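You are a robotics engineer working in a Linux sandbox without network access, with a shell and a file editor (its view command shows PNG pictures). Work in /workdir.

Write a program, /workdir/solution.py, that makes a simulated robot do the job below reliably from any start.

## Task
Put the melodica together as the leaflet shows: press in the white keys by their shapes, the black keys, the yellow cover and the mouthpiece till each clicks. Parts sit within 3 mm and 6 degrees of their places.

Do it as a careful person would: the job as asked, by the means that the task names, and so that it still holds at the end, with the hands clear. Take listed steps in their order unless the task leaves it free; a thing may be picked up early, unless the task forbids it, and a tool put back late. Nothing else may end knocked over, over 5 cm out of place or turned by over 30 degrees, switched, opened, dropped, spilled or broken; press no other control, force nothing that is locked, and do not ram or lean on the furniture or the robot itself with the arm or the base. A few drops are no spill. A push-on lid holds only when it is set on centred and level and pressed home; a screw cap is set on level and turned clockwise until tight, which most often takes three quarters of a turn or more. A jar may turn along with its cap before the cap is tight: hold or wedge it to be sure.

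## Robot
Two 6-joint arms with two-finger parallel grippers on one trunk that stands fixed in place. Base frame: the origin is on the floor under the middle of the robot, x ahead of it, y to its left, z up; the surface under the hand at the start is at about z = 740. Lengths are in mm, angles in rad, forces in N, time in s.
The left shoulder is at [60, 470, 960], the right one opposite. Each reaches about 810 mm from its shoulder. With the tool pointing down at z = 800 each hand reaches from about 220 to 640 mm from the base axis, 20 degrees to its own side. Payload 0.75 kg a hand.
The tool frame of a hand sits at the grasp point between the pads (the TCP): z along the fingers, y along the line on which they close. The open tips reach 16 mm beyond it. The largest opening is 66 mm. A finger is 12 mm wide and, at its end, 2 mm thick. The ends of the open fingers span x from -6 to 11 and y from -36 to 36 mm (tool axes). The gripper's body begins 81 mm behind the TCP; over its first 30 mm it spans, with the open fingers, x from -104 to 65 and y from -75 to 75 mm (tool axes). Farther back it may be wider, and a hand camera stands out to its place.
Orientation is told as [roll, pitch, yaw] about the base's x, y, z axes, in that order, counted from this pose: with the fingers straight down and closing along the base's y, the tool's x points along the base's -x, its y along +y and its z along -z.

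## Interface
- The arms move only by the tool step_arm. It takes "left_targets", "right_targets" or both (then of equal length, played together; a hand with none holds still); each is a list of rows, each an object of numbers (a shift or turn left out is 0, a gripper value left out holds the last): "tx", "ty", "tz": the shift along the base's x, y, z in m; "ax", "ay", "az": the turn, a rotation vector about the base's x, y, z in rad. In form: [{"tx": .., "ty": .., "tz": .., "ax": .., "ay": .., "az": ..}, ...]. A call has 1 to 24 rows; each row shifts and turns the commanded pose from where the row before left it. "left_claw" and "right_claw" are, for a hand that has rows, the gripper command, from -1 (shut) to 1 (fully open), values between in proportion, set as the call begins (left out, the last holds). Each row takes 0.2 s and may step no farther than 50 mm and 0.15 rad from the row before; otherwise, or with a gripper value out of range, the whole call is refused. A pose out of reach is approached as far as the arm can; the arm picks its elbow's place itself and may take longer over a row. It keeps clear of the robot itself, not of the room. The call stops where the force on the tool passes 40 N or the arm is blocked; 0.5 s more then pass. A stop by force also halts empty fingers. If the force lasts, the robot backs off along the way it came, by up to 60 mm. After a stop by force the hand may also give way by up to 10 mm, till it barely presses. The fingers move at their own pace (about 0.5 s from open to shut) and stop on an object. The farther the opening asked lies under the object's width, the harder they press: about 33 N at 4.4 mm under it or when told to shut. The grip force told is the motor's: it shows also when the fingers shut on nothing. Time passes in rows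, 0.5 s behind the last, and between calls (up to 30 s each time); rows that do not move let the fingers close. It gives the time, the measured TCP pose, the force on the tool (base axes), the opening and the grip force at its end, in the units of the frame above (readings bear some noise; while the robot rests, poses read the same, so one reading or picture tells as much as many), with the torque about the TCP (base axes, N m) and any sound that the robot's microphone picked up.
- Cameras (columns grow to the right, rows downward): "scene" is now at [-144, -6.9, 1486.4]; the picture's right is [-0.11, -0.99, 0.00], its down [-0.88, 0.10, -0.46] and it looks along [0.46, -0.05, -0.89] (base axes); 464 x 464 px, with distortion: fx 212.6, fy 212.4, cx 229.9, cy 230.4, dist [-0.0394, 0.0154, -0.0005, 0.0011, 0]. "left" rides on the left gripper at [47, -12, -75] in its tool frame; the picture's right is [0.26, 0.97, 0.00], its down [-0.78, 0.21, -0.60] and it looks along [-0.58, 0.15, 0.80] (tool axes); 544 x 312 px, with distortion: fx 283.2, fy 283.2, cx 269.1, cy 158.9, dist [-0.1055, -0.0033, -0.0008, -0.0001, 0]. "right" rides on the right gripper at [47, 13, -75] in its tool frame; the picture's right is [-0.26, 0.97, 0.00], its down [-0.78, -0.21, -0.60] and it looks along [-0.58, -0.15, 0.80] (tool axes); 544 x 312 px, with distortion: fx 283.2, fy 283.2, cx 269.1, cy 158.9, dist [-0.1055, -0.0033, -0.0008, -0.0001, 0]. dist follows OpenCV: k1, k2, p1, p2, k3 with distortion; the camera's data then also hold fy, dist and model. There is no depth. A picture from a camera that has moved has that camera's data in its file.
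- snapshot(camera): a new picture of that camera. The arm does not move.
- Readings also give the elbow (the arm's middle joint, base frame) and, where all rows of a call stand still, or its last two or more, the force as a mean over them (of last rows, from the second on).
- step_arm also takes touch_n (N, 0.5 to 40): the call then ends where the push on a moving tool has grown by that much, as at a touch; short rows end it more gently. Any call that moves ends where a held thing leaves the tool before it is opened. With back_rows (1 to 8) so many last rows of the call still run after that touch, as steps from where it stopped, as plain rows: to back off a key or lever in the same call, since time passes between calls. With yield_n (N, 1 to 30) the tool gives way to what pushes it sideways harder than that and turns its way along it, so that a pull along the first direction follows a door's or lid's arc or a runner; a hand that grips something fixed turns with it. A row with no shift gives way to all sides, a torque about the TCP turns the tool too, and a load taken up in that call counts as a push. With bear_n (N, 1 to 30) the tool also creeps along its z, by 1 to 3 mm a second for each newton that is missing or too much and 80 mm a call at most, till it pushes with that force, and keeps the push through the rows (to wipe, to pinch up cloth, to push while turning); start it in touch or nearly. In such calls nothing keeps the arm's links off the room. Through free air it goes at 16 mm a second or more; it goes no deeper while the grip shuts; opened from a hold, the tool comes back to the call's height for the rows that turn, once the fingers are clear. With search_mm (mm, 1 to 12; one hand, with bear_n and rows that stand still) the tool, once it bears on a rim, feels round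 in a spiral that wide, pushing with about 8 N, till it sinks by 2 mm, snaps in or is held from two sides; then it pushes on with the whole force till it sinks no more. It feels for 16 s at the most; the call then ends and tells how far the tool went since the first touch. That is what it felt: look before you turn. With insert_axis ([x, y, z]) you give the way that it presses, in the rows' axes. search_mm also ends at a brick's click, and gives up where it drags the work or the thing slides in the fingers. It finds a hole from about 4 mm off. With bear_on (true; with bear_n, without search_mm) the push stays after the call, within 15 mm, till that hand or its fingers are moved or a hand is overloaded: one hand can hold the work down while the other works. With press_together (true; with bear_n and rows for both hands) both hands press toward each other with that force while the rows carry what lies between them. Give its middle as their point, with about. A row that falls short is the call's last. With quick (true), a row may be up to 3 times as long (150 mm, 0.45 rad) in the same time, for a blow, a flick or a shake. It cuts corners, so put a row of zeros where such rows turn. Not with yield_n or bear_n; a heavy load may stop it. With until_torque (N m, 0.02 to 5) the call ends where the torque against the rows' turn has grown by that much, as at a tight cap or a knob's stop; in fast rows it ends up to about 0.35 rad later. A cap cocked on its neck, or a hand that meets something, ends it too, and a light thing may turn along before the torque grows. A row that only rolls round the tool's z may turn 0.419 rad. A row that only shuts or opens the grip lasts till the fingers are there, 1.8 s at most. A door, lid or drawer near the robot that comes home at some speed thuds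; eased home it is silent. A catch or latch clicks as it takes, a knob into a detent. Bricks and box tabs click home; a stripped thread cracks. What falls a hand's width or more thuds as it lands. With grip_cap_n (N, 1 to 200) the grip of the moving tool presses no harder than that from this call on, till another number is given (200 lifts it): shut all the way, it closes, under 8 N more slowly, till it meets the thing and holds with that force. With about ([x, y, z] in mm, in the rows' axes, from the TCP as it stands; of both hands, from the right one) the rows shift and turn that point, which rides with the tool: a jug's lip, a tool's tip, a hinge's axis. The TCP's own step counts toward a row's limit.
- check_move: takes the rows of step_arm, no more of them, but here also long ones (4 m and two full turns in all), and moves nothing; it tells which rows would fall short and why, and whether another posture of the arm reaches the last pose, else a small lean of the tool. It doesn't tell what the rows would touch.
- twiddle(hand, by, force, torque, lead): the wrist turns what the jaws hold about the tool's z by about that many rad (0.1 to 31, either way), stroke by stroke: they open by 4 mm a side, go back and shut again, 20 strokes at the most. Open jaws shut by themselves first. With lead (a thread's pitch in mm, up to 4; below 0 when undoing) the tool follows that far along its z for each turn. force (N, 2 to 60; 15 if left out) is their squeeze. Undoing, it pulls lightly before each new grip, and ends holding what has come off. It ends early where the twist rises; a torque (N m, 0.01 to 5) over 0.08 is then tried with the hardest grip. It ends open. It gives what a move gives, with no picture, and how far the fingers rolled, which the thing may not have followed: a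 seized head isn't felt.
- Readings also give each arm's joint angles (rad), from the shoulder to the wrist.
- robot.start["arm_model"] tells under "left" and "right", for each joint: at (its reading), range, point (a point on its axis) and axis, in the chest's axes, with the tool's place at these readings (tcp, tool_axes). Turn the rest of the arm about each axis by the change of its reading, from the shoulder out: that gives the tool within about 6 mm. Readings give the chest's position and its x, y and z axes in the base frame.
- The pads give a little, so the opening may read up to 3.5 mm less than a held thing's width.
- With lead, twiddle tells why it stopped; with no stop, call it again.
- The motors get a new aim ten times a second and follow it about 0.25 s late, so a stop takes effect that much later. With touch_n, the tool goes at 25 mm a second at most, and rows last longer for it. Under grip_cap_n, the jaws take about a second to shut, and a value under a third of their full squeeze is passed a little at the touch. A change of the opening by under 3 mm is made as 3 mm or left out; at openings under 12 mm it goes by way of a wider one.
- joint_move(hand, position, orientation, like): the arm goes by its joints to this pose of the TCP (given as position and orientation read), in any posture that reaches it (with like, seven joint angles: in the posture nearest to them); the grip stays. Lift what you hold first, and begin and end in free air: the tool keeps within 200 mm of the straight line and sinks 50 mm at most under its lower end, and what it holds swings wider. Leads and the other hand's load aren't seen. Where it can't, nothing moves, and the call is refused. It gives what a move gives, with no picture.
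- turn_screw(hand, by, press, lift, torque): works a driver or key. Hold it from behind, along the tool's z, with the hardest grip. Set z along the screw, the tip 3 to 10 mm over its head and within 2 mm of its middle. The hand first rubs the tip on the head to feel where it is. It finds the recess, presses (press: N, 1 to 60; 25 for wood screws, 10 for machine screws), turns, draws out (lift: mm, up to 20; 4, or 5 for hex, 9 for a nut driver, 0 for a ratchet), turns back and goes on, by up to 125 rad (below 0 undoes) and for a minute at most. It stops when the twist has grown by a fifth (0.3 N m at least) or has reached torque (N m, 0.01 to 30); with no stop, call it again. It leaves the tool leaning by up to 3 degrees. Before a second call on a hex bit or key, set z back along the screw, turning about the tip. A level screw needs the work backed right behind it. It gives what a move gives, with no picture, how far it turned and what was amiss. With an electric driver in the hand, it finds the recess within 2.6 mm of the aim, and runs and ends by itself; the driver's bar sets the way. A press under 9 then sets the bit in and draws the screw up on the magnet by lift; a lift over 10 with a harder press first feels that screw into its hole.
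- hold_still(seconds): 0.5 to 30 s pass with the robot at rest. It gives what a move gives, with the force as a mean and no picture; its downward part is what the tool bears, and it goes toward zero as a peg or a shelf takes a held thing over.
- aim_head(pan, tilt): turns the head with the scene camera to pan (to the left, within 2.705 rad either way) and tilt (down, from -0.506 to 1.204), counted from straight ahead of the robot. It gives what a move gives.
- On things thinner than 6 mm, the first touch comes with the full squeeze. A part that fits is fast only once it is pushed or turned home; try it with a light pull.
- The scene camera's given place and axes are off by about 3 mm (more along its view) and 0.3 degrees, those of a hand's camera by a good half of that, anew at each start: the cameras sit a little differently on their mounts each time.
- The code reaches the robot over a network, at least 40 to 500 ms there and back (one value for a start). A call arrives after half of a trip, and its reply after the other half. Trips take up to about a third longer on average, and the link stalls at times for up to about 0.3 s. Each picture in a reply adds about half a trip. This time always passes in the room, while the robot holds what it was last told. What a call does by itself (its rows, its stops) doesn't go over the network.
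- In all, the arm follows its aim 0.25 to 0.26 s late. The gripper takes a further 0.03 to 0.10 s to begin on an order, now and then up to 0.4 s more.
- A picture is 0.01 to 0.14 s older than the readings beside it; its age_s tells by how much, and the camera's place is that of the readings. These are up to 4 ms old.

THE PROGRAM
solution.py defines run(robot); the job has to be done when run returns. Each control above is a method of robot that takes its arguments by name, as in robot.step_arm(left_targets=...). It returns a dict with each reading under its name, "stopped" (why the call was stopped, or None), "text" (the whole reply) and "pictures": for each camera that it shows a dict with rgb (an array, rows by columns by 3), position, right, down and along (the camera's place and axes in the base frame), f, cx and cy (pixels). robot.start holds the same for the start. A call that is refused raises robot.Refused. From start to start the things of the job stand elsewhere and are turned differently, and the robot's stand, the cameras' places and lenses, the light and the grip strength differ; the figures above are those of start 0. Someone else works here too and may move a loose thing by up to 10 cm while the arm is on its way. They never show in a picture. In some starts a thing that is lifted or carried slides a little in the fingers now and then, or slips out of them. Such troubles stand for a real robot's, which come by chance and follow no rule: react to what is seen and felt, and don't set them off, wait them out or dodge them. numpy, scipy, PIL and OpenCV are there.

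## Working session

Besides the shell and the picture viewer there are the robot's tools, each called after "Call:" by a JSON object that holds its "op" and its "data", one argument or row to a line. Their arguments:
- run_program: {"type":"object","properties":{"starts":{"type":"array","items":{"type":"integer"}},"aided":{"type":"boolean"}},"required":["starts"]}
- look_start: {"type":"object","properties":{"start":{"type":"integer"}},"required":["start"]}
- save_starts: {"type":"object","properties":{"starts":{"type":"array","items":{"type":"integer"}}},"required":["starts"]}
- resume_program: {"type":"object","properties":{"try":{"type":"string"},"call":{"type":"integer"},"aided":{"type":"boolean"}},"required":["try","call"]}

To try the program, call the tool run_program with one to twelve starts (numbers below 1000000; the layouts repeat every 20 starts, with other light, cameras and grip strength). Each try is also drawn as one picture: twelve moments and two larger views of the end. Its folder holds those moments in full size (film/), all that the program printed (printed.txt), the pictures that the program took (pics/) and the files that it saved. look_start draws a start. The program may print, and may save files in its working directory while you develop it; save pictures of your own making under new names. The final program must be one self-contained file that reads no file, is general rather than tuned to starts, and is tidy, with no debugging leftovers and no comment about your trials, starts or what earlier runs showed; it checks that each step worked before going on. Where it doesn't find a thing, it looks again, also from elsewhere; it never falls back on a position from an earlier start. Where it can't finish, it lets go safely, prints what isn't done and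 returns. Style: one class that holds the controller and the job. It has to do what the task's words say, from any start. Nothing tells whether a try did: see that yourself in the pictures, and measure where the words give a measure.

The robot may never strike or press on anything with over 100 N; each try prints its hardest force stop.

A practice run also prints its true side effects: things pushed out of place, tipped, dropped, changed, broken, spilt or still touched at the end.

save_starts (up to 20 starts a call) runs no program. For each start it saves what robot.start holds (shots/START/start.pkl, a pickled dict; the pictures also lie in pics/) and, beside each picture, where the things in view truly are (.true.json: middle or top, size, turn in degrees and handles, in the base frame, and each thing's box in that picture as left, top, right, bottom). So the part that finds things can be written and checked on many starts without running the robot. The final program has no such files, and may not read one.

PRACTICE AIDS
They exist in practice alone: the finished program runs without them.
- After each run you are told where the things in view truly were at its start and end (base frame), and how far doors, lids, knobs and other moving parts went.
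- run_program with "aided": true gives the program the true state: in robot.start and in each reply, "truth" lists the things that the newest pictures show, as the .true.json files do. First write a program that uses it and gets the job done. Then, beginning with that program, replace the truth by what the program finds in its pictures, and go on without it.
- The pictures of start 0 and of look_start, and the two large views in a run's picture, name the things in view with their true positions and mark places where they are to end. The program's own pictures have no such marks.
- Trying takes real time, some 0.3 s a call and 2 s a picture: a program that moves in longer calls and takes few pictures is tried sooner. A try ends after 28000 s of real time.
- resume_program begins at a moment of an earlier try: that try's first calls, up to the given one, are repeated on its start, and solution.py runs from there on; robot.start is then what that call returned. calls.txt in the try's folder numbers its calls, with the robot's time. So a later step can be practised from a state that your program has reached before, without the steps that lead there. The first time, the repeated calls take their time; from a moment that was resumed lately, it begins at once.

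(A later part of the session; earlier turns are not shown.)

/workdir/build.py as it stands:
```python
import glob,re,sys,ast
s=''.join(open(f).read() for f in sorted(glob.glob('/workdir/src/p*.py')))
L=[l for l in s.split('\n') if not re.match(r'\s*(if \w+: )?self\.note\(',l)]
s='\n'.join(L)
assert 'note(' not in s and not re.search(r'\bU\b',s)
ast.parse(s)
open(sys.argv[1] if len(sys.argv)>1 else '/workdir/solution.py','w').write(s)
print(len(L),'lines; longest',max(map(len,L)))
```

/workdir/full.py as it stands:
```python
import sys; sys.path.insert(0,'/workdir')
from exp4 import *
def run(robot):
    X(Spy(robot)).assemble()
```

```bash
cd /workdir && cp solution.py v/solution_061.py && python build.py v/check.py && cp full.py solution.py && cat summ.py | head -30
```

```text
2786 lines; longest 130
import sys,re,glob
for r in sorted(glob.glob('/workdir/runs/%s*/trace.txt'%sys.argv[1]),key=lambda r:int(re.search(r'start(\d+)',r)[1])):
    o=''
    for l in open(r):
        w=l.split(); t=w[2]
        if t=='MARK': o+=' |%s%s:'%(w[3],w[0] if len(sys.argv)>2 else '')
        elif t=='PICK': o+=w[3][0]
        elif t=='grip': o+='g'
        elif t=='line': o+='.'
        elif t=='push': o+=w[3]+('!' if w[4]!='0' else ',')
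        elif t=='inspect': o+='(%.0f)'%float(w[5]) if float(w[3])>.55 else '(%.0f?%s)'%(float(w[5]),w[3])
        elif t=='SETBACK': o+='<%s %s>'%(w[0],' '.join(w[3:]).replace('the ',''))
        elif t=='UPSET': o+='^'
        elif t in('about','stock','nudge','slide','search','DROP','again'): o+='['+t+']'
    print(r.split('/')[-2],o.replace('(-0)','').replace('(0)','').replace('(-1)',''),l.split()[0],l.split()[1])
```

Call:
{"op": "run_program", "data": {
  "starts": [835,855,875,895,915,935,955,816]
}}

```text
start 835: the program ran to its end; ended at 1807 s after 1299 calls; force stops 0; side effects: none; picture: runs/063_start835/film.png
truly, at the start (base frame, mm): melodica body middle [414.0, 70.0, 758.0], turned -96.0 degrees; white melodica key middle [331.0, -352.0, 758.0], turned -91.0 degrees; white melodica key middle [346.0, -178.0, 750.0], turned -100.0 degrees; white melodica key middle [472.0, -310.0, 758.0], turned -91.0 degrees; white melodica key middle [329.0, -397.0, 758.0], turned -91.0 degrees; white melodica key middle [333.0, -262.0, 758.0], turned -91.0 degrees; white melodica key middle [470.0, -355.0, 758.0], turned -91.0 degrees; white melodica key middle [474.0, -221.0, 758.0], turned -91.0 degrees; white melodica key middle [332.0, -307.0, 758.0], turned -91.0 degrees; white melodica key middle [476.0, -481.0, 750.0], turned -85.0 degrees; white melodica key middle [473.0, -266.0, 758.0], turned -91.0 degrees; black melodica key middle [199.0, 276.0, 745.0], turned -19.0 degrees; black melodica key middle [385.0, 339.0, 763.0], turned -90.0 degrees; black melodica key middle [385.0, 294.0, 763.0], turned -90.0 degrees; black melodica key middle [385.0, 249.0, 763.0], turned -90.0 degrees; black melodica key middle [504.0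, 444.0, 745.0], turned -35.0 degrees
truly, at the end (base frame, mm): melodica body middle [423.0, 75.0, 758.0], turned -94.0 degrees; white melodica key middle [423.0, 172.0, 765.0], turned -95.0 degrees; white melodica key middle [421.0, 150.0, 766.0], turned -94.0 degrees; white melodica key middle [408.0, -21.0, 766.0], turned -94.0 degrees; white melodica key middle [418.0, 107.0, 766.0], turned -95.0 degrees; white melodica key middle [409.0, 0.0, 765.0], turned -94.0 degrees; white melodica key middle [414.0, 65.0, 765.0], turned -94.0 degrees; white melodica key middle [419.0, 129.0, 766.0], turned -94.0 degrees; white melodica key middle [411.0, 22.0, 766.0], turned -95.0 degrees; white melodica key middle [416.0, 86.0, 765.0], turned -94.0 degrees; white melodica key middle [413.0, 43.0, 766.0], turned -95.0 degrees; black melodica key middle [432.0, -12.0, 770.0], turned -94.0 degrees; black melodica key middle [437.0, 52.0, 770.0], turned -94.0 degrees; black melodica key middle [440.0, 95.0, 770.0], turned -94.0 degrees; black melodica key middle [443.0, 138.0, 770.0], turned -94.0 degrees; black melodica key middle [433.0, 9.0, 770.0], turned -94.0 degrees
Part 4, at 473 s: the part has shifted in the fingers.
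Part 4, at 489 s: there is no way for the right hand.
Part 16, at 1240 s: the fingers missed the part.
Part 18, at 1502 s: the part slipped out of the fingers.
All parts are in place.

start 855: the program ran to its end; ended at 2250 s after 1453 calls; force stops 2, the hardest at 40 N; side effects: none; picture: runs/063_start855/film.png
truly, at the start (base frame, mm): melodica body middle [414.0, 70.0, 758.0], turned -96.0 degrees; white melodica key middle [331.0, -352.0, 758.0], turned -91.0 degrees; white melodica key middle [346.0, -178.0, 750.0], turned -100.0 degrees; white melodica key middle [472.0, -310.0, 758.0], turned -91.0 degrees; white melodica key middle [329.0, -397.0, 758.0], turned -91.0 degrees; white melodica key middle [333.0, -262.0, 758.0], turned -91.0 degrees; white melodica key middle [470.0, -355.0, 758.0], turned -91.0 degrees; white melodica key middle [474.0, -221.0, 758.0], turned -91.0 degrees; white melodica key middle [332.0, -307.0, 758.0], turned -91.0 degrees; white melodica key middle [476.0, -481.0, 750.0], turned -85.0 degrees; white melodica key middle [473.0, -266.0, 758.0], turned -91.0 degrees; black melodica key middle [385.0, 339.0, 763.0], turned -90.0 degrees; black melodica key middle [385.0, 294.0, 763.0], turned -90.0 degrees; black melodica key middle [385.0, 249.0, 763.0], turned -90.0 degrees; black melodica key middle [504.0, 444.0, 745.0], turned -35.0 degrees; black melodica key middle [481.0, 339.0, 763.0], turned -90.0 degrees
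truly, at the end (base frame, mm): melodica body middle [434.0, 80.0, 758.0], turned -95.0 degrees; white melodica key middle [422.0, 27.0, 766.0], turned -95.0 degrees; white melodica key middle [433.0, 155.0, 766.0], turned -95.0 degrees; white melodica key middle [418.0, -16.0, 766.0], turned -95.0 degrees; white melodica key middle [434.0, 177.0, 766.0], turned -95.0 degrees; white melodica key middle [420.0, 5.0, 766.0], turned -95.0 degrees; white melodica key middle [425.0, 70.0, 766.0], turned -95.0 degrees; white melodica key middle [431.0, 134.0, 766.0], turned -95.0 degrees; white melodica key middle [429.0, 113.0, 766.0], turned -95.0 degrees; white melodica key middle [427.0, 91.0, 766.0], turned -95.0 degrees; white melodica key middle [424.0, 48.0, 765.0], turned -95.0 degrees; black melodica key middle [444.0, 14.0, 770.0], turned -95.0 degrees; black melodica key middle [449.0, 79.0, 770.0], turned -95.0 degrees; black melodica key middle [442.0, -7.0, 770.0], turned -95.0 degrees; black melodica key middle [455.0, 143.0, 770.0], turned -95.0 degrees; black melodica key middle [448.0, 57.0, 770.0], turned -95.0 degrees
Part 17, at 1592 s: the left hand was stopped on its way.
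Part 17, at 1619 s: the left hand was stopped on its way.
Part 17, at 1643 s: the left hand was stopped on its way.
Part 17, at 1789 s: the left hand was stopped.
Part 17, at 1876 s: the body is not where it was.
Part 17, at 1911 s: the part could not be set from that hold.
All parts are in place.

start 875: the program ran to its end; ended at 1767 s after 1169 calls; force stops 2, the hardest at 40 N; side effects: none; picture: runs/063_start875/film.png
truly, at the start (base frame, mm): melodica body middle [414.0, 70.0, 758.0], turned -96.0 degrees; white melodica key middle [331.0, -352.0, 758.0], turned -91.0 degrees; white melodica key middle [346.0, -178.0, 750.0], turned -100.0 degrees; white melodica key middle [472.0, -310.0, 758.0], turned -91.0 degrees; white melodica key middle [329.0, -397.0, 758.0], turned -91.0 degrees; white melodica key middle [333.0, -262.0, 758.0], turned -91.0 degrees; white melodica key middle [470.0, -355.0, 758.0], turned -91.0 degrees; white melodica key middle [474.0, -221.0, 758.0], turned -91.0 degrees; white melodica key middle [332.0, -307.0, 758.0], turned -91.0 degrees; white melodica key middle [476.0, -481.0, 750.0], turned -85.0 degrees; white melodica key middle [473.0, -266.0, 758.0], turned -91.0 degrees; black melodica key middle [199.0, 276.0, 745.0], turned -19.0 degrees; black melodica key middle [385.0, 339.0, 763.0], turned -90.0 degrees; black melodica key middle [385.0, 294.0, 763.0], turned -90.0 degrees; black melodica key middle [385.0, 249.0, 763.0], turned -90.0 degrees; black melodica key middle [504.0, 444.0, 745.0], turned -35.0 degrees
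truly, at the end (base frame, mm): melodica body middle [434.0, 78.0, 758.0], turned -96.0 degrees; white melodica key middle [429.0, 111.0, 766.0], turned -96.0 degrees; white melodica key middle [433.0, 154.0, 766.0], turned -96.0 degrees; white melodica key middle [416.0, -17.0, 765.0], turned -96.0 degrees; white melodica key middle [435.0, 175.0, 765.0], turned -96.0 degrees; white melodica key middle [418.0, 4.0, 766.0], turned -96.0 degrees; white melodica key middle [425.0, 68.0, 766.0], turned -96.0 degrees; white melodica key middle [431.0, 132.0, 766.0], turned -96.0 degrees; white melodica key middle [420.0, 25.0, 766.0], turned -96.0 degrees; white melodica key middle [427.0, 90.0, 766.0], turned -96.0 degrees; white melodica key middle [423.0, 47.0, 766.0], turned -96.0 degrees; black melodica key middle [442.0, 12.0, 770.0], turned -96.0 degrees; black melodica key middle [449.0, 77.0, 770.0], turned -96.0 degrees; black melodica key middle [455.0, 141.0, 770.0], turned -96.0 degrees; black melodica key middle [457.0, 162.0, 770.0], turned -96.0 degrees; black melodica key middle [447.0, 55.0, 770.0], turned -96.0 degrees
All parts are in place.

start 895: the program ran to its end; ended at 1474 s after 1019 calls; force stops 1, the hardest at 40 N; side effects: none; picture: runs/063_start895/film.png
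truly, at the start (base frame, mm): melodica body middle [414.0, 70.0, 758.0], turned -96.0 degrees; white melodica key middle [331.0, -352.0, 758.0], turned -91.0 degrees; white melodica key middle [346.0, -178.0, 750.0], turned -100.0 degrees; white melodica key middle [472.0, -310.0, 758.0], turned -91.0 degrees; white melodica key middle [329.0, -397.0, 758.0], turned -91.0 degrees; white melodica key middle [333.0, -262.0, 758.0], turned -91.0 degrees; white melodica key middle [470.0, -355.0, 758.0], turned -91.0 degrees; white melodica key middle [474.0, -221.0, 758.0], turned -91.0 degrees; white melodica key middle [332.0, -307.0, 758.0], turned -91.0 degrees; white melodica key middle [476.0, -481.0, 750.0], turned -85.0 degrees; white melodica key middle [473.0, -266.0, 758.0], turned -91.0 degrees; black melodica key middle [199.0, 276.0, 745.0], turned -19.0 degrees; black melodica key middle [385.0, 339.0, 763.0], turned -90.0 degrees; black melodica key middle [385.0, 294.0, 763.0], turned -90.0 degrees; black melodica key middle [385.0, 249.0, 763.0], turned -90.0 degrees; black melodica key middle [504.0, 444.0, 745.0], turned -35.0 degrees
truly, at the end (base frame, mm): melodica body middle [426.0, 72.0, 758.0], turned -95.0 degrees; white melodica key middle [427.0, 169.0, 765.0], turned -95.0 degrees; white melodica key middle [425.0, 148.0, 766.0], turned -95.0 degrees; white melodica key middle [409.0, -24.0, 766.0], turned -95.0 degrees; white melodica key middle [421.0, 105.0, 766.0], turned -95.0 degrees; white melodica key middle [411.0, -2.0, 766.0], turned -95.0 degrees; white melodica key middle [417.0, 62.0, 765.0], turned -95.0 degrees; white melodica key middle [423.0, 126.0, 765.0], turned -95.0 degrees; white melodica key middle [413.0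, 19.0, 766.0], turned -95.0 degrees; white melodica key middle [419.0, 83.0, 766.0], turned -95.0 degrees; white melodica key middle [415.0, 41.0, 765.0], turned -95.0 degrees; black melodica key middle [433.0, -15.0, 770.0], turned -95.0 degrees; black melodica key middle [439.0, 49.0, 770.0], turned -95.0 degrees; black melodica key middle [441.0, 71.0, 770.0], turned -95.0 degrees; black melodica key middle [447.0, 135.0, 770.0], turned -95.0 degrees; black melodica key middle [435.0, 6.0, 770.0], turned -95.0 degrees
All parts are in place.

start 915: the program ran to its end; ended at 2014 s after 1266 calls; force stops 0; side effects: none; picture: runs/063_start915/film.png
truly, at the start (base frame, mm): melodica body middle [414.0, 70.0, 758.0], turned -96.0 degrees; white melodica key middle [331.0, -352.0, 758.0], turned -91.0 degrees; white melodica key middle [346.0, -178.0, 750.0], turned -100.0 degrees; white melodica key middle [472.0, -310.0, 758.0], turned -91.0 degrees; white melodica key middle [329.0, -397.0, 758.0], turned -91.0 degrees; white melodica key middle [333.0, -262.0, 758.0], turned -91.0 degrees; white melodica key middle [470.0, -355.0, 758.0], turned -91.0 degrees; white melodica key middle [474.0, -221.0, 758.0], turned -91.0 degrees; white melodica key middle [332.0, -307.0, 758.0], turned -91.0 degrees; white melodica key middle [476.0, -481.0, 750.0], turned -85.0 degrees; white melodica key middle [473.0, -266.0, 758.0], turned -91.0 degrees; black melodica key middle [199.0, 276.0, 745.0], turned -19.0 degrees; black melodica key middle [385.0, 339.0, 763.0], turned -90.0 degrees; black melodica key middle [385.0, 294.0, 763.0], turned -90.0 degrees; black melodica key middle [385.0, 249.0, 763.0], turned -90.0 degrees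; black melodica key middle [504.0, 444.0, 745.0], turned -35.0 degrees
truly, at the end (base frame, mm): melodica body middle [420.0, 74.0, 758.0], turned -95.0 degrees; white melodica key middle [421.0, 171.0, 765.0], turned -95.0 degrees; white melodica key middle [419.0, 150.0, 766.0], turned -95.0 degrees; white melodica key middle [404.0, -22.0, 766.0], turned -95.0 degrees; white melodica key middle [415.0, 107.0, 766.0], turned -95.0 degrees; white melodica key middle [412.0, 64.0, 766.0], turned -95.0 degrees; white melodica key middle [406.0, 0.0, 766.0], turned -95.0 degrees; white melodica key middle [417.0, 128.0, 766.0], turned -95.0 degrees; white melodica key middle [408.0, 21.0, 765.0], turned -95.0 degrees; white melodica key middle [413.0, 85.0, 766.0], turned -95.0 degrees; white melodica key middle [410.0, 43.0, 766.0], turned -95.0 degrees; black melodica key middle [428.0, -13.0, 770.0], turned -95.0 degrees; black melodica key middle [433.0, 51.0, 770.0], turned -95.0 degrees; black melodica key middle [437.0, 94.0, 770.0], turned -95.0 degrees; black melodica key middle [441.0, 137.0, 770.0], turned -95.0 degrees; black melodica key middle [430.0, 8.0, 770.0], turned -95.0 degrees
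Part 6, at 686 s: the part slipped out of the fingers.
Part 12, at 1177 s: the part is not where it was.
Part 15, at 1464 s: the part did not find its seat.
All parts are in place.

start 935: the program ran to its end; ended at 1418 s after 1045 calls; force stops 1, the hardest at 40 N; side effects: none; picture: runs/063_start935/film.png
truly, at the start (base frame, mm): melodica body middle [414.0, 70.0, 758.0], turned -96.0 degrees; white melodica key middle [331.0, -352.0, 758.0], turned -91.0 degrees; white melodica key middle [346.0, -178.0, 750.0], turned -100.0 degrees; white melodica key middle [472.0, -310.0, 758.0], turned -91.0 degrees; white melodica key middle [329.0, -397.0, 758.0], turned -91.0 degrees; white melodica key middle [333.0, -262.0, 758.0], turned -91.0 degrees; white melodica key middle [470.0, -355.0, 758.0], turned -91.0 degrees; white melodica key middle [474.0, -221.0, 758.0], turned -91.0 degrees; white melodica key middle [332.0, -307.0, 758.0], turned -91.0 degrees; white melodica key middle [476.0, -481.0, 750.0], turned -85.0 degrees; white melodica key middle [473.0, -266.0, 758.0], turned -91.0 degrees; black melodica key middle [385.0, 339.0, 763.0], turned -90.0 degrees; black melodica key middle [385.0, 294.0, 763.0], turned -90.0 degrees; black melodica key middle [385.0, 249.0, 763.0], turned -90.0 degrees; black melodica key middle [504.0, 444.0, 745.0], turned -35.0 degrees; black melodica key middle [481.0, 339.0, 763.0], turned -90.0 degrees
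truly, at the end (base frame, mm): melodica body middle [424.0, 72.0, 758.0], turned -96.0 degrees; white melodica key middle [420.0, 105.0, 766.0], turned -96.0 degrees; white melodica key middle [424.0, 148.0, 766.0], turned -96.0 degrees; white melodica key middle [407.0, -23.0, 765.0], turned -96.0 degrees; white melodica key middle [427.0, 169.0, 765.0], turned -96.0 degrees; white melodica key middle [409.0, -2.0, 766.0], turned -96.0 degrees; white melodica key middle [416.0, 62.0, 766.0], turned -96.0 degrees; white melodica key middle [422.0, 127.0, 766.0], turned -96.0 degrees; white melodica key middle [411.0, 20.0, 766.0], turned -96.0 degrees; white melodica key middle [418.0, 84.0, 766.0], turned -96.0 degrees; white melodica key middle [413.0, 41.0, 766.0], turned -96.0 degrees; black melodica key middle [431.0, -15.0, 770.0], turned -96.0 degrees; black melodica key middle [439.0, 71.0, 770.0], turned -96.0 degrees; black melodica key middle [446.0, 135.0, 770.0], turned -96.0 degrees; black melodica key middle [437.0, 49.0, 770.0], turned -96.0 degrees; black melodica key middle [433.0, 7.0, 770.0], turned -96.0 degrees
Part 16, at 1057 s: the fingers missed the part.
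All parts are in place.

start 955: the program ran to its end; ended at 1581 s after 1124 calls; force stops 1, the hardest at 40 N; side effects: none; picture: runs/063_start955/film.png
truly, at the start (base frame, mm): melodica body middle [414.0, 70.0, 758.0], turned -96.0 degrees; white melodica key middle [331.0, -352.0, 758.0], turned -91.0 degrees; white melodica key middle [346.0, -178.0, 750.0], turned -100.0 degrees; white melodica key middle [472.0, -310.0, 758.0], turned -91.0 degrees; white melodica key middle [329.0, -397.0, 758.0], turned -91.0 degrees; white melodica key middle [333.0, -262.0, 758.0], turned -91.0 degrees; white melodica key middle [470.0, -355.0, 758.0], turned -91.0 degrees; white melodica key middle [474.0, -221.0, 758.0], turned -91.0 degrees; white melodica key middle [332.0, -307.0, 758.0], turned -91.0 degrees; white melodica key middle [476.0, -481.0, 750.0], turned -85.0 degrees; white melodica key middle [473.0, -266.0, 758.0], turned -91.0 degrees; black melodica key middle [385.0, 339.0, 763.0], turned -90.0 degrees; black melodica key middle [385.0, 294.0, 763.0], turned -90.0 degrees; black melodica key middle [385.0, 249.0, 763.0], turned -90.0 degrees; black melodica key middle [504.0, 444.0, 745.0], turned -35.0 degrees; black melodica key middle [481.0, 339.0, 763.0], turned -90.0 degrees
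truly, at the end (base frame, mm): melodica body middle [430.0, 74.0, 758.0], turned -95.0 degrees; white melodica key middle [425.0, 107.0, 766.0], turned -95.0 degrees; white melodica key middle [429.0, 150.0, 766.0], turned -95.0 degrees; white melodica key middle [413.0, -21.0, 766.0], turned -95.0 degrees; white melodica key middle [431.0, 172.0, 765.0], turned -95.0 degrees; white melodica key middle [415.0, 0.0, 766.0], turned -95.0 degrees; white melodica key middle [421.0, 65.0, 765.0], turned -95.0 degrees; white melodica key middle [427.0, 129.0, 766.0], turned -95.0 degrees; white melodica key middle [417.0, 22.0, 765.0], turned -95.0 degrees; white melodica key middle [424.0, 86.0, 766.0], turned -95.0 degrees; white melodica key middle [420.0, 43.0, 766.0], turned -95.0 degrees; black melodica key middle [437.0, -13.0, 771.0], turned -95.0 degrees; black melodica key middle [445.0, 73.0, 770.0], turned -95.0 degrees; black melodica key middle [451.0, 137.0, 770.0], turned -95.0 degrees; black melodica key middle [439.0, 9.0, 770.0], turned -95.0 degrees; black melodica key middle [443.0, 52.0, 770.0], turned -95.0 degrees
Part 16, at 1214 s: the part is not where it was.
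All parts are in place.

start 816: the program ran to its end; ended at 2205 s after 1503 calls; force stops 0; side effects: none; picture: runs/063_start816/film.png
truly, at the start (base frame, mm): melodica body middle [493.0, -29.0, 758.0], turned 73.0 degrees; white melodica key middle [392.0, -413.0, 758.0], turned -88.0 degrees; white melodica key middle [388.0, -278.0, 758.0], turned -88.0 degrees; white melodica key middle [530.0, -364.0, 758.0], turned -88.0 degrees; white melodica key middle [496.0, -564.0, 750.0], turned 4.0 degrees; white melodica key middle [389.0, -323.0, 758.0], turned -88.0 degrees; white melodica key middle [532.0, -409.0, 758.0], turned -88.0 degrees; white melodica key middle [556.0, -272.0, 758.0], turned -96.0 degrees; white melodica key middle [391.0, -368.0, 758.0], turned -88.0 degrees; white melodica key middle [591.0, -509.0, 751.0], turned -88.0 degrees; white melodica key middle [529.0, -319.0, 758.0], turned -88.0 degrees; black melodica key middle [476.0, 426.0, 745.0], turned -23.0 degrees; black melodica key middle [472.0, 287.0, 763.0], turned -92.0 degrees; black melodica key middle [470.0, 242.0, 763.0], turned -92.0 degrees; black melodica key middle [469.0, 197.0, 763.0], turned -92.0 degrees; black melodica key middle [690.0, 245.0, 745.0], turned -50.0 degrees
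truly, at the end (base frame, mm): melodica body middle [492.0, -32.0, 758.0], turned 73.0 degrees; white melodica key middle [515.0, 17.0, 766.0], turned 73.0 degrees; white melodica key middle [496.0, -45.0, 766.0], turned 73.0 degrees; white melodica key middle [484.0, -86.0, 766.0], turned 73.0 degrees; white melodica key middle [471.0, -127.0, 765.0], turned 73.0 degrees; white melodica key middle [477.0, -106.0, 766.0], turned 73.0 degrees; white melodica key middle [521.0, 37.0, 766.0], turned 73.0 degrees; white melodica key middle [509.0, -4.0, 766.0], turned 73.0 degrees; white melodica key middle [490.0, -66.0, 765.0], turned 73.0 degrees; white melodica key middle [502.0, -24.0, 765.0], turned 73.0 degrees; white melodica key middle [527.0, 58.0, 766.0], turned 73.0 degrees; black melodica key middle [459.0, -90.0, 770.0], turned 73.0 degrees; black melodica key middle [471.0, -48.0, 770.0], turned 73.0 degrees; black melodica key middle [477.0, -28.0, 770.0], turned 73.0 degrees; black melodica key middle [452.0, -110.0, 770.0], turned 73.0 degrees; black melodica key middle [502.0, 55.0, 770.0], turned 73.0 degrees
Part 12, at 1063 s: the part is not where it was.
Part 12, at 1071 s: the part is not where it was.
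Part 15, at 1382 s: the fingers missed the part.
Part 16, at 1726 s: the part did not find its seat.
Part 17, at 1933 s: the part has shifted in the fingers.
All parts are in place.
```

```bash
cd /workdir && python build.py; for s in 835 875 895 915; do grep -A3 "nudge rake" runs/063_start$s/trace.txt | grep -v " rack \|^--" | cut -c1-170; done; echo; grep -B6 "no way" runs/063_start835/trace.txt | cut -c1-140; echo; awk '/MARK 16/{f=1} f' runs/063_start855/trace.txt | grep -v " bod\| rack " | head -48 | cut -c1-170
```

```text
2786 lines; longest 130
#978 t1343 nudge rake black left [204.6 272.4 745.3] (44.74 18.67) [201.3 270.1 753.8] [-0.6 0.8 0.0] [-0.5 -0.3 -0.8]
#998 t1386 about [247.9 302.0 754.7] (black [251.4 324.0 744.1] 0.96) (mouthpiece [291.2 249.8 755.7] 0.92)
#998 t1386 PICK black left [251.4 324.0 744.1] [1.0 0.0 -0.0] 16.46 ([0.8 8.4 10.3] [-0.9 0.5 0.0]) ([0.0 -24.0 13.1] [0.0 0.9 -0.5])
#802 t1181 nudge rake black left [203.1 274.2 744.9] (60.44 18.33) [206.4 276.4 753.8] [-0.6 0.8 0.0] [-0.5 -0.3 -0.8]
#808 t1202 UPSET stopped in row 3 (left hand): the force on the tool passed its limit at 40 N (the readings are from after the stop); the commanded pose is now the measur
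#823 t1231 about [246.4 303.8 754.7] (black [279.6 320.4 744.3] 0.96) (mouthpiece [289.9 251.5 755.4] 0.88)
#827 t1167 nudge rake black left [203.3 272.4 744.6] (43.44 18.33) [206.6 274.6 753.9] [-0.6 0.8 0.0] [-0.5 -0.3 -0.8]
#832 t1188 UPSET stopped in row 4 (left hand): the force on the tool passed its limit at 40 N (the readings are from after the stop); the commanded pose is now the measur
#847 t1216 about [246.6 302.0 754.8] (black [279.0 320.5 743.9] 0.91) (mouthpiece [290.6 250.2 755.7] 0.92)
#1075 t1669 nudge rake black left [201.6 274.8 745.0] (65.70 18.50) [204.9 277.1 754.0] [-0.6 0.8 0.0] [-0.5 -0.3 -0.8]
#1095 t1718 about [244.9 304.5 754.9] (black [280.6 323.8 744.6] 0.95) (mouthpiece [288.6 252.4 756.0] 0.86)
#1095 t1718 PICK black left [280.6 323.8 744.6] [1.0 0.0 0.0] 10.93 ([-0.8 -1.8 10.3] [-1.0 -0.3 0.0]) ([0.0 -24.0 13.1] [0.0 0.5 -0.9])

#313 t473 shape L (0.77 0.62 0.39)
#313 t473   off [43.4 48.0] 1.74 [0.4 1.3 45.7 3.6 0.2 0.4]
#313 t473 SETBACK the part has shifted in the fingers
#313 t473 MARK 3 cpu 44.65
#313 t473 CHAIN left 15.97 ([0.0 -49.2 4.0] [0.0 0.0 -1.0]) ([-2.7 -4.1 2.0] [0.0 -1.0 0.0]) ([0.0 -18.1 7.3] [0.0 -0.0 -1.0])
#316 t488 held left 0.80 45 9.39 [-0.1 0.0 0.1 0.0 -0.8 0.1]
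#317 t489 SETBACK there is no way for the right hand

#970 t1445 MARK 16 cpu 124.30
#991 t1482 search
#991 t1482   found
#1057 t1581 stock
#1057 t1581 PICK black left [387.4 292.2 763.9] [0.0 0.0 1.0] 5.13 ([0.0 8.4 15.8] [0.0 0.7 -0.7])
#1059 t1592 UPSET None
#1059 t1592 SETBACK the left hand was stopped on its way
#1059 t1592 MARK 16 cpu 134.40
#1071 t1613 about [387.4 292.2 754.6] (mouthpiece [291.1 250.5 756.2] 0.92) (black [387.1 292.8 765.7] 0.77)
#1071 t1613 PICK black left [387.1 292.8 765.7] [0.1 -0.0 1.0] 9.30 ([0.0 8.4 15.8] [0.0 0.7 -0.7])
#1073 t1619 UPSET None
#1073 t1619 SETBACK the left hand was stopped on its way
#1073 t1619 MARK 16 cpu 136.27
#1084 t1634 about [387.1 292.8 754.6] (mouthpiece [290.9 250.5 755.7] 0.88) (black [387.6 292.2 764.5] 0.78)
#1084 t1634 PICK black left [387.6 292.2 764.5] [0.0 0.0 1.0] 13.32 ([0.0 0.3 13.1] [0.0 0.7 -0.7])
#1087 t1643 UPSET None
#1087 t1643 SETBACK the left hand was stopped on its way
#1087 t1643 MARK 16 cpu 138.14
#1098 t1662 about [387.6 292.2 754.6] (mouthpiece [291.1 250.6 755.9] 0.85) (black [387.3 292.7 765.0] 0.74)
#1165 t1753 stock
#1165 t1753 PICK black left [389.1 292.8 763.8] [-0.0 -0.1 1.0] 4.76 ([0.0 -24.0 13.1] [0.0 0.3 -1.0])
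#1168 t1765 take left 0.92 38 0.82 [9.6 -0.4 2.6 -2.2 0.2 -0.4]
#1171 t1768 take left 0.82 72 0.92 [16.2 -0.4 4.2 -4.4 -0.1 -2.0]
#1174 t1773 grip [-0.6 -0.1 0.2 -0.1 -0.3 -0.1] 9.80 9.00
#1176 t1775 held left 0.70 35 1.17 [0.5 0.1 -0.4 -0.1 1.5 0.3]
#1176 t1775 CHAIN left 3.48 ([-0.1 -25.0 12.2] [-0.0 0.2 -1.0])
#1180 t1784 held left 0.52 97 3.36 [11.7 0.2 2.7 -0.1 -3.3 0.3]
#1180 t1784   off [41.1 38.5] 10.41 [2.2 10.4 39.9 -3.3 0.1 -0.3]
#1182 t1789 SETBACK the left hand was stopped
#1184 t1790 lifted 0.76 410
#1185 t1792 MARK 16 cpu 149.63
#1202 t1824 about [309.7 321.5 754.6] (mouthpiece [291.0 250.5 755.7] 0.91) (black [297.1 334.4 743.4] 0.81) (L [418.5 270.9 769.2] 0.71) (black [445.2 243.7 760.9] 0.69)
#1202 t1824 PICK black left [297.1 334.4 743.4] [-1.0 -0.0 -0.0] 11.26 ([0.8 8.4 10.3] [1.0 0.0 0.0]) ([0.0 -24.0 13.1] [0.0 0.5 -0.9])
#1205 t1836 take left 0.91 103 23.63 [-0.5 -0.0 -0.1 0.3 0.0 -0.2]
#1208 t1838 take left 0.86 213 47.13 [-0.1 0.1 -0.5 0.9 -0.3 0.0]
#1212 t1844 grip [0.1 0.8 0.2 -0.0 -0.1 0.0] 20.90 20.60
#1214 t1846 held left 0.82 74 17.74 [0.6 0.1 -1.1 -0.1 -0.8 -0.5]
#1214 t1846 CHAIN left 8.35 ([2.2 8.9 10.4] [1.0 -0.0 0.0]) ([0.0 -24.0 13.1] [0.0 0.5 -0.9])
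#1216 t1850 held left 0.76 74 19.58 [-0.1 0.0 0.4 -0.1 0.4 0.1]
#1219 t1854 take right 0.95 54 7.51 [-0.0 0.5 0.3 0.6 -0.0 -0.1]
#1222 t1857 take right 0.90 114 16.35 [-0.3 0.6 0.7 1.5 0.0 -0.3]
#1227 t1863 grip [-0.8 0.0 0.0 -0.1 -0.1 -0.0] 9.80 9.00
#1230 t1867 held right 0.79 40 7.54 [-0.3 -0.1 -1.2 0.0 1.7 -0.0]
#1230 t1867 CHAIN right 2.68 ([-0.1 -22.9 12.3] [-0.0 0.5 -0.9])
#1236 t1876 MARK 16 cpu 161.74
#1246 t1894 again 0.80 [-105.0 -6.0 -0.3 0.1 0.0 1.3] [2.2 -8.4 -0.4 0.1 0.0 -0.2]
#1246 t1894 CHAIN right inf
#1250 t1911 SETBACK the part could not be set from that hold
```

```bash
cd /workdir && python - <<'EOF'
import re
def show(run,ns):
    T=open(f'runs/063_start{run}/texts.txt').read()
    B=re.split(r'\n(?=(?:#|--- ?|== ?)\d+)',T)
    for b in B:
        m=re.match(r'\D*(\d+)',b)
        if m and int(m[1]) in ns: print(run,' | '.join(l[:330] for i,l in enumerate(b.split('\n')) if i==0 and len(l)<40 or re.search('short|stopped|left_pos|left_ft|left_joint',l)))
show(855,(1059,1073,1087,1181,1182)); show(875,(807,808,809,810)); show(915,(1081,1082,1083))
EOF
sed -n '/#1176 /,/#1185 /p;/#1230 /,/#1236 /p' runs/063_start855/trace.txt | grep "bod\|UPS\|SETB" | cut -c1-130; grep -n "def travel" -A24 src/p5_controller.py
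```

```text
855 left_position: [342.3, 298.2, 829.1] | left_ft_force: [0.9, -2.2, 4.0] | left_joint angles: [0.901, 0.173, 0.0, 2.59, -1.84, 0.639, -0.407] | left hand out of reach, approached as far as the arm can: row 16 (row 16: the arm would meet the robot's body; short by 13.0 mm and 0.105 rad)
855 left_position: [340.3, 284.5, 825.0] | left_ft_force: [1.8, -6.5, -7.5] | left_joint angles: [0.908, 0.188, 0.0, 2.587, -1.93, 0.609, -0.424] | left hand out of reach, approached as far as the arm can: row 10 (row 10: the arm would meet the robot's body; short by 8.0 mm and 0.017 rad)
855 left_position: [341.8, 303.8, 832.0] | left_ft_force: [-0.5, -1.5, 3.0] | left_joint angles: [0.909, 0.164, 0.0, 2.588, -1.777, 0.661, -0.346] | left hand out of reach, approached as far as the arm can: row 10 (row 10: the arm would meet the robot's body; short by 11.0 mm and 0.087 rad)
855 #1181 step_arm {'left_targets': 4} | left_position: [376.3, -19.5, 812.0] | left_ft_force: [8.6, -14.9, -1.3] | left_joint angles: [1.089, 0.855, 0.0, 1.094, -0.316, 1.026, -2.021]
855 #1182 step_arm {'left_targets': 2} | left_position: [375.9, -19.3, 811.9] | left_ft_force: [-4.6, 10.2, 7.0] | left_joint angles: [1.091, 0.855, 0.0, 1.093, -0.323, 1.03, -2.014]
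875 #807 step_arm {'left_targets': 2} | left_position: [211.8, 284.8, 763.7] | left_ft_force: [-4.8, 2.7, -2.8] | left_joint angles: [0.482, 0.4, 0.0, 2.391, 0.712, 0.801, 0.424]
875 #808 step_arm {'left_targets': 3} | left_position: [212.2, 285.4, 760.5] | left_ft_force: [2.6, -0.3, 5.9] | left_joint angles: [0.464, 0.421, 0.0, 2.389, 0.737, 0.806, 0.408] | stopped in row 3 (left hand): the force on the tool passed its limit at 40 N (the readings are from after the stop); the commanded pose is now the measured one
875 #809 step_arm {'left_targets': 19} | left_position: [287.6, 331.6, 759.4] | left_ft_force: [-15.1, -3.7, 27.3] | left_joint angles: [0.241, 0.518, 0.0, 2.155, 0.499, 0.99, 0.424]
875 #810 step_arm {'left_targets': 5} | left_position: [287.5, 331.2, 778.5] | left_ft_force: [5.6, -2.0, -8.6] | left_joint angles: [0.244, 0.456, 0.0, 2.164, 0.482, 1.033, 0.459]
915 #1081 step_arm {'left_targets': 19} | left_position: [289.9, 333.0, 759.6] | left_ft_force: [-12.9, -2.8, 23.5] | left_joint angles: [0.234, 0.52, 0.0, 2.15, 0.499, 0.995, 0.422]
915 #1082 step_arm {'left_targets': 5} | left_position: [290.7, 333.3, 781.5] | left_ft_force: [6.4, -1.4, -7.3] | left_joint angles: [0.23, 0.452, 0.0, 2.157, 0.483, 1.047, 0.452]
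915 #1083 step_arm {'left_targets': 4} | left_position: [290.2, 333.1, 806.8] | left_ft_force: [0.6, -0.9, -8.1] | left_joint angles: [0.23, 0.379, 0.0, 2.157, 0.466, 1.115, 0.489]
#1180 t1784 body 0.81 [-0.1 -0.2 0.3 -0.0 -0.0 0.0] 0.00
#1180 t1784 bodies ((0.88 391) (0.83 963)) [-0.6 0.9 -0.1 -0.1 -0.0 -0.0]
#1182 t1789 SETBACK the left hand was stopped
#1236 t1876 body 0.21 [2.7 -4.2 -0.1 0.0 0.0 1.2] 0.55
342:    def travel(self, hand, tool):
343-        """Take a hand to a pose through free air; the other hand, if empty, makes way for it."""
344-        goal, other = self.joints_for(hand, tool), OTHER[hand]
345-        if joint_room(goal) <= 0:
346-            raise Setback("the %s hand does not reach there" % hand)
347-        idle = not self.arms[other].held and effort_between(self.arms[other].q, REST[other]) > 20
348-        if idle and self.arm_room(hand, goal, self.arm_obstacles(other))[0] < 20:
349-            self.make_way(other, self.arm_obstacles(hand, goal))
350-        corners = self.route(hand, goal)
351-        if corners is None and idle:
352-            self.drive(other, self.route(other, REST[other]))
353-            corners = self.route(hand, goal)
354-        self.drive(hand, corners)
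355-
356-    def drive(self, hand, corners):
357-        if corners is None:
358-            raise Setback("there is no way for the %s hand" % hand)
359-        if not self.follow({hand: self.timed(hand, corners, 1.1 if self.arms[hand].held else 1.6)}, quick=True):
360-            raise Setback("the %s hand was stopped on its way" % hand)
361-
362-    def make_way(self, hand, solids):
363-        """Draw a hand back toward its resting place till it is well clear of the solids."""
364-        stops = np.linspace(self.arms[hand].q, REST[hand], 6)[1:]
365-        solids = solids + self.arm_obstacles(OTHER[hand])
366-        free = (self.arm_room(hand, stops, solids, 70) > 60) & (self.arm_room(hand, stops, self.fixtures + self.clutter()) > 22)
```

```bash
cd /workdir && python - <<'EOF'
import re,glob,numpy as np
Q=[]
for f in sorted(glob.glob('runs/0[456]*/texts.txt')):
    q={}
    for l in open(f):
        m=re.match(r'(left|right)_joint angles: (.*)',l)
        if m: q[m[1]]=eval(m[2]); Q.append(q[m[1]])
        elif 'short by' in l: print(f[5:17],l.split()[0],q[l.split()[0]],l[l.find('('):][:90].strip())
Q=np.array(Q); print(len(Q),Q.min(0),Q.max(0),[(t,int((Q[:,3]>t).sum())) for t in (2.3,2.4,2.5,2.55,2.6,2.65)])
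EOF
grep -n "TRUSTED_ELBOW\|^JOINT_\|^RANGE" src/p*.py | cut -c1-170; sed -n '/^def joint_room/,/^def /p;/^def strain/,/^def /p' src/p1*.py src/p4g*.py; grep -n "def arm_room" -A16 src/p5_controller.py
```

```text
040_start114 left [1.012, 0.243, 0.0, 2.419, -1.386, 0.714, -0.677] (row 14: the arm would meet the robot's body; short by 10.0 mm and 0.122 rad)
045_start206 right [0.681, 0.686, 0.0, 1.48, -0.276, 0.817, -2.183] (row 9: the arm would meet the other arm; short by 4.0 mm and 0.0 rad)
045_start206 right [0.681, 0.686, 0.0, 1.48, -0.276, 0.817, -2.183] (row 1: the arm would meet the other arm; short by 8.0 mm and 0.017 rad)
047_start314 left [1.005, 0.239, 0.0, 2.419, -1.29, 0.737, -0.478] (row 14: the arm would meet the robot's body; short by 2.0 mm and 0.07 rad)
047_start316 left [0.307, 1.21, 0.0, 0.431, -0.274, 1.326, 2.138] (row 3: joint 2 at its end (1 is at the shoulder); short by 8.0 mm and 0.0 rad)
049_start407 left [0.696, 1.178, 0.0, 0.391, 0.304, 1.752, -2.435] (row 8: joint 2 at its end (1 is at the shoulder); short by 6.0 mm and 0.017 rad)
049_start407 left [0.698, 1.178, 0.0, 0.379, 0.305, 1.758, -2.436] (row 6: joint 2 at its end (1 is at the shoulder); short by 6.0 mm and 0.017 rad)
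049_start407 left [0.691, 1.178, 0.0, 0.454, 0.3, 1.712, -2.442] (row 1: joint 2 at its end (1 is at the shoulder); short by 17.0 mm and 0.017 rad)
049_start407 left [0.693, 1.178, 0.0, 0.443, 0.3, 1.721, -2.438] (row 1: joint 2 at its end (1 is at the shoulder); short by 9.0 mm and 0.017 rad)
049_start407 left [0.695, 1.178, 0.0, 0.387, 0.302, 1.749, -2.436] (row 2: joint 2 at its end (1 is at the shoulder); short by 4.0 mm and 0.017 rad)
049_start407 left [0.7, 1.18, 0.0, 0.316, 0.309, 1.796, -2.428] (row 4: joint 2 at its end (1 is at the shoulder); short by 6.0 mm and 0.017 rad)
049_start407 left [0.698, 1.18, 0.0, 0.347, 0.305, 1.777, -2.429] (row 8: joint 2 at its end (1 is at the shoulder); short by 5.0 mm and 0.017 rad)
052_start517 right [1.318, 0.56, 0.0, 1.981, -2.398, 0.559, 0.995] (row 1: the arm would meet the robot's body; short by 17.0 mm and 0.017 rad)
055_start604 left [-1.143, 0.166, 0.0, 2.51, 0.644, 1.47, 0.314] (row 12: the arm would meet the robot's body; short by 11.0 mm and 0.035 rad)
055_start610 left [0.737, 1.239, 0.0, 0.34, 0.113, 1.784, -2.71] (row 2: joint 2 at its end (1 is at the shoulder); short by 4.0 mm and 0.017 rad)
055_start610 left [0.733, 1.234, 0.0, 0.353, 0.115, 1.784, -2.716] (row 1: joint 2 at its end (1 is at the shoulder); short by 5.0 mm and 0.0 rad)
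055_start610 left [0.73, 1.234, 0.0, 0.33, 0.115, 1.794, -2.709] (row 1: joint 2 at its end (1 is at the shoulder); short by 7.0 mm and 0.017 rad)
055_start610 left [0.728, 1.213, 0.0, 0.387, 0.112, 1.763, -2.724] (row 1: joint 2 at its end (1 is at the shoulder); short by 9.0 mm and 0.0 rad)
055_start610 left [0.726, 1.204, 0.0, 0.405, 0.108, 1.749, -2.723] (row 1: joint 2 at its end (1 is at the shoulder); short by 4.0 mm and 0.017 rad)
055_start610 left [0.726, 1.204, 0.0, 0.412, 0.108, 1.747, -2.723] (row 1: joint 2 at its end (1 is at the shoulder); short by 5.0 mm and 0.017 rad)
055_start610 left [0.726, 1.201, 0.0, 0.417, 0.108, 1.742, -2.723] (row 1: joint 2 at its end (1 is at the shoulder); short by 5.0 mm and 0.017 rad)
055_start610 left [0.726, 1.201, 0.0, 0.417, 0.108, 1.744, -2.719] (row 1: joint 2 at its end (1 is at the shoulder); short by 5.0 mm and 0.017 rad)
055_start610 left [0.723, 1.189, 0.0, 0.442, 0.108, 1.73, -2.721] (row 1: joint 2 at its end (1 is at the shoulder); short by 4.0 mm and 0.017 rad)
055_start610 left [0.724, 1.192, 0.0, 0.436, 0.108, 1.735, -2.721] (row 1: joint 2 at its end (1 is at the shoulder); short by 7.0 mm and 0.017 rad)
055_start610 left [0.724, 1.192, 0.0, 0.436, 0.11, 1.735, -2.721] (row 1: joint 2 at its end (1 is at the shoulder); short by 5.0 mm and 0.017 rad)
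055_start610 left [0.726, 1.196, 0.0, 0.429, 0.11, 1.74, -2.721] (row 1: joint 2 at its end (1 is at the shoulder); short by 5.0 mm and 0.017 rad)
055_start610 left [0.723, 1.192, 0.0, 0.435, 0.108, 1.735, -2.723] (row 1: joint 2 at its end (1 is at the shoulder); short by 6.0 mm and 0.017 rad)
055_start610 left [0.721, 1.182, 0.0, 0.456, 0.108, 1.721, -2.721] (row 1: joint 2 at its end (1 is at the shoulder); short by 6.0 mm and 0.017 rad)
055_start610 left [0.724, 1.19, 0.0, 0.438, 0.11, 1.735, -2.719] (row 1: joint 2 at its end (1 is at the shoulder); short by 7.0 mm and 0.017 rad)
055_start610 left [0.721, 1.18, 0.0, 0.459, 0.11, 1.719, -2.721] (row 1: joint 2 at its end (1 is at the shoulder); short by 5.0 mm and 0.017 rad)
055_start610 left [0.721, 1.18, 0.0, 0.459, 0.11, 1.719, -2.723] (row 1: joint 2 at its end (1 is at the shoulder); short by 7.0 mm and 0.017 rad)
055_start610 left [0.719, 1.175, 0.0, 0.469, 0.11, 1.71, -2.723] (row 1: joint 2 at its end (1 is at the shoulder); short by 7.0 mm and 0.017 rad)
055_start610 left [0.726, 1.175, 0.0, 0.473, 0.113, 1.714, -2.721] (row 1: joint 2 at its end (1 is at the shoulder); short by 8.0 mm and 0.017 rad)
055_start610 left [0.724, 1.173, 0.0, 0.475, 0.113, 1.714, -2.723] (row 1: joint 2 at its end (1 is at the shoulder); short by 6.0 mm and 0.017 rad)
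055_start610 left [0.723, 1.171, 0.0, 0.48, 0.113, 1.71, -2.723] (row 1: joint 2 at its end (1 is at the shoulder); short by 6.0 mm and 0.017 rad)
055_start610 left [0.728, 1.18, 0.0, 0.463, 0.113, 1.724, -2.721] (row 1: joint 2 at its end (1 is at the shoulder); short by 6.0 mm and 0.017 rad)
055_start610 left [0.726, 1.18, 0.0, 0.461, 0.113, 1.724, -2.723] (row 1: joint 2 at its end (1 is at the shoulder); short by 5.0 mm and 0.017 rad)
055_start610 left [0.724, 1.176, 0.0, 0.471, 0.113, 1.717, -2.723] (row 1: joint 2 at its end (1 is at the shoulder); short by 5.0 mm and 0.017 rad)
063_start855 left [0.901, 0.173, 0.0, 2.59, -1.84, 0.639, -0.407] (row 16: the arm would meet the robot's body; short by 13.0 mm and 0.105 rad)
063_start855 left [0.908, 0.188, 0.0, 2.587, -1.93, 0.609, -0.424] (row 10: the arm would meet the robot's body; short by 8.0 mm and 0.017 rad)
063_start855 left [0.909, 0.164, 0.0, 2.588, -1.777, 0.661, -0.346] (row 10: the arm would meet the robot's body; short by 11.0 mm and 0.087 rad)
063_start915 left [0.805, 1.223, 0.0, 0.403, 0.211, 1.763, 0.726] (row 1: joint 2 at its end (1 is at the shoulder); short by 4.0 mm and 0.017 rad)
063_start915 left [0.799, 1.218, 0.0, 0.417, 0.222, 1.766, 0.716] (row 1: joint 2 at its end (1 is at the shoulder); short by 4.0 mm and 0.017 rad)
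063_start915 left [0.799, 1.22, 0.0, 0.414, 0.223, 1.768, 0.716] (row 1: joint 2 at its end (1 is at the shoulder); short by 3.0 mm and 0.017 rad)
063_start915 left [0.799, 1.222, 0.0, 0.414, 0.227, 1.78, 0.726] (row 1: joint 2 at its end (1 is at the shoulder); short by 6.0 mm and 0.0 rad)
105956 [-1.211 -0.67   0.     0.237 -2.805  0.236 -2.843] [1.859 1.239 0.    2.745 2.812 2.023 2.827] [(2.3, 2152), (2.4, 1035), (2.5, 461), (2.55, 307), (2.6, 121), (2.65, 47)]
src/p1_geometry.py:140:JOINT_LOW = np.array([-2.0, -1.2, 0.40, -2.9, 0.16, -2.92])
src/p1_geometry.py:141:JOINT_HIGH = np.array([2.0, 1.19, 2.85, 2.9, 2.12, 2.92])
src/p5_controller.py:16:TRUSTED_ELBOW = 0.8
src/p5_controller.py:18:JOINT_STIFFNESS = np.array([50, 265, 227, 78, 37, 10.4]) * 1000
src/p5_controller.py:386:        tools = tools[(joint_room(q) > 0.1) & (q[:, 2] > TRUSTED_ELBOW)][:most]
def joint_room(q):
    """How far the joints are from their nearest limit; below zero out of reach."""
    return np.minimum(q - JOINT_LOW, JOINT_HIGH - q).min(-1)


def weight_torque(q):
def strain(q):
    """The cost of postures with a stretched elbow or with joints near their limits."""
    return barrier(np.minimum(q - JOINT_LOW, JOINT_HIGH - q) - 0.03, [0.1, 0.1, 0.17, 0.1, 0.1, 0.08]).sum(-1)


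def crowding(hand, tools, openings, solids, cost, spare=0.0):
277:    def arm_room(self, hand, q, solids, most=30.0, opening=None):
278-        """How near the arm and its load come to the solids, or the hand to its forearm."""
279-        arm = self.arms[hand]
280-        q = self.true_joints(hand, np.reshape(q, (-1, 6)))
281-        tools, elbows, wrists = forward(hand, q)
282-        points = np.vstack(hand_points(hand, round(self.opening(hand) if opening is None else opening, -1), False))
283-        if arm.held:
284-            points = np.vstack([points, carry(arm.held.pose, SHAPES[arm.held.kind].points[::8])])
285-        forearms = np.tile(np.eye(4), (len(q), 1, 1))
286-        forearms[:, :3, 2], forearms[:, :3, 3] = unit(wrists - elbows), elbows
287-        axis = np.outer(np.linspace(0, FOREARM, 11), UP)
288-        wrist_bend = np.tile(np.eye(4), (len(q), 1, 1))
289-        wrist_bend[:, :3, :3] = rotations(1, q[:, 4]) @ rotations(2, q[:, 5])
290-        wrist_bend = pose((0, 0, FOREARM)) @ wrist_bend @ pose((0, 0, HAND_LENGTH))
291-        return np.minimum.reduce([
292-            room(untwist(arm.errors[:6]) @ tools, points, solids, most),
293-            room(forearms, axis, solids, most + FOREARM_RADIUS) - FOREARM_RADIUS,
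```

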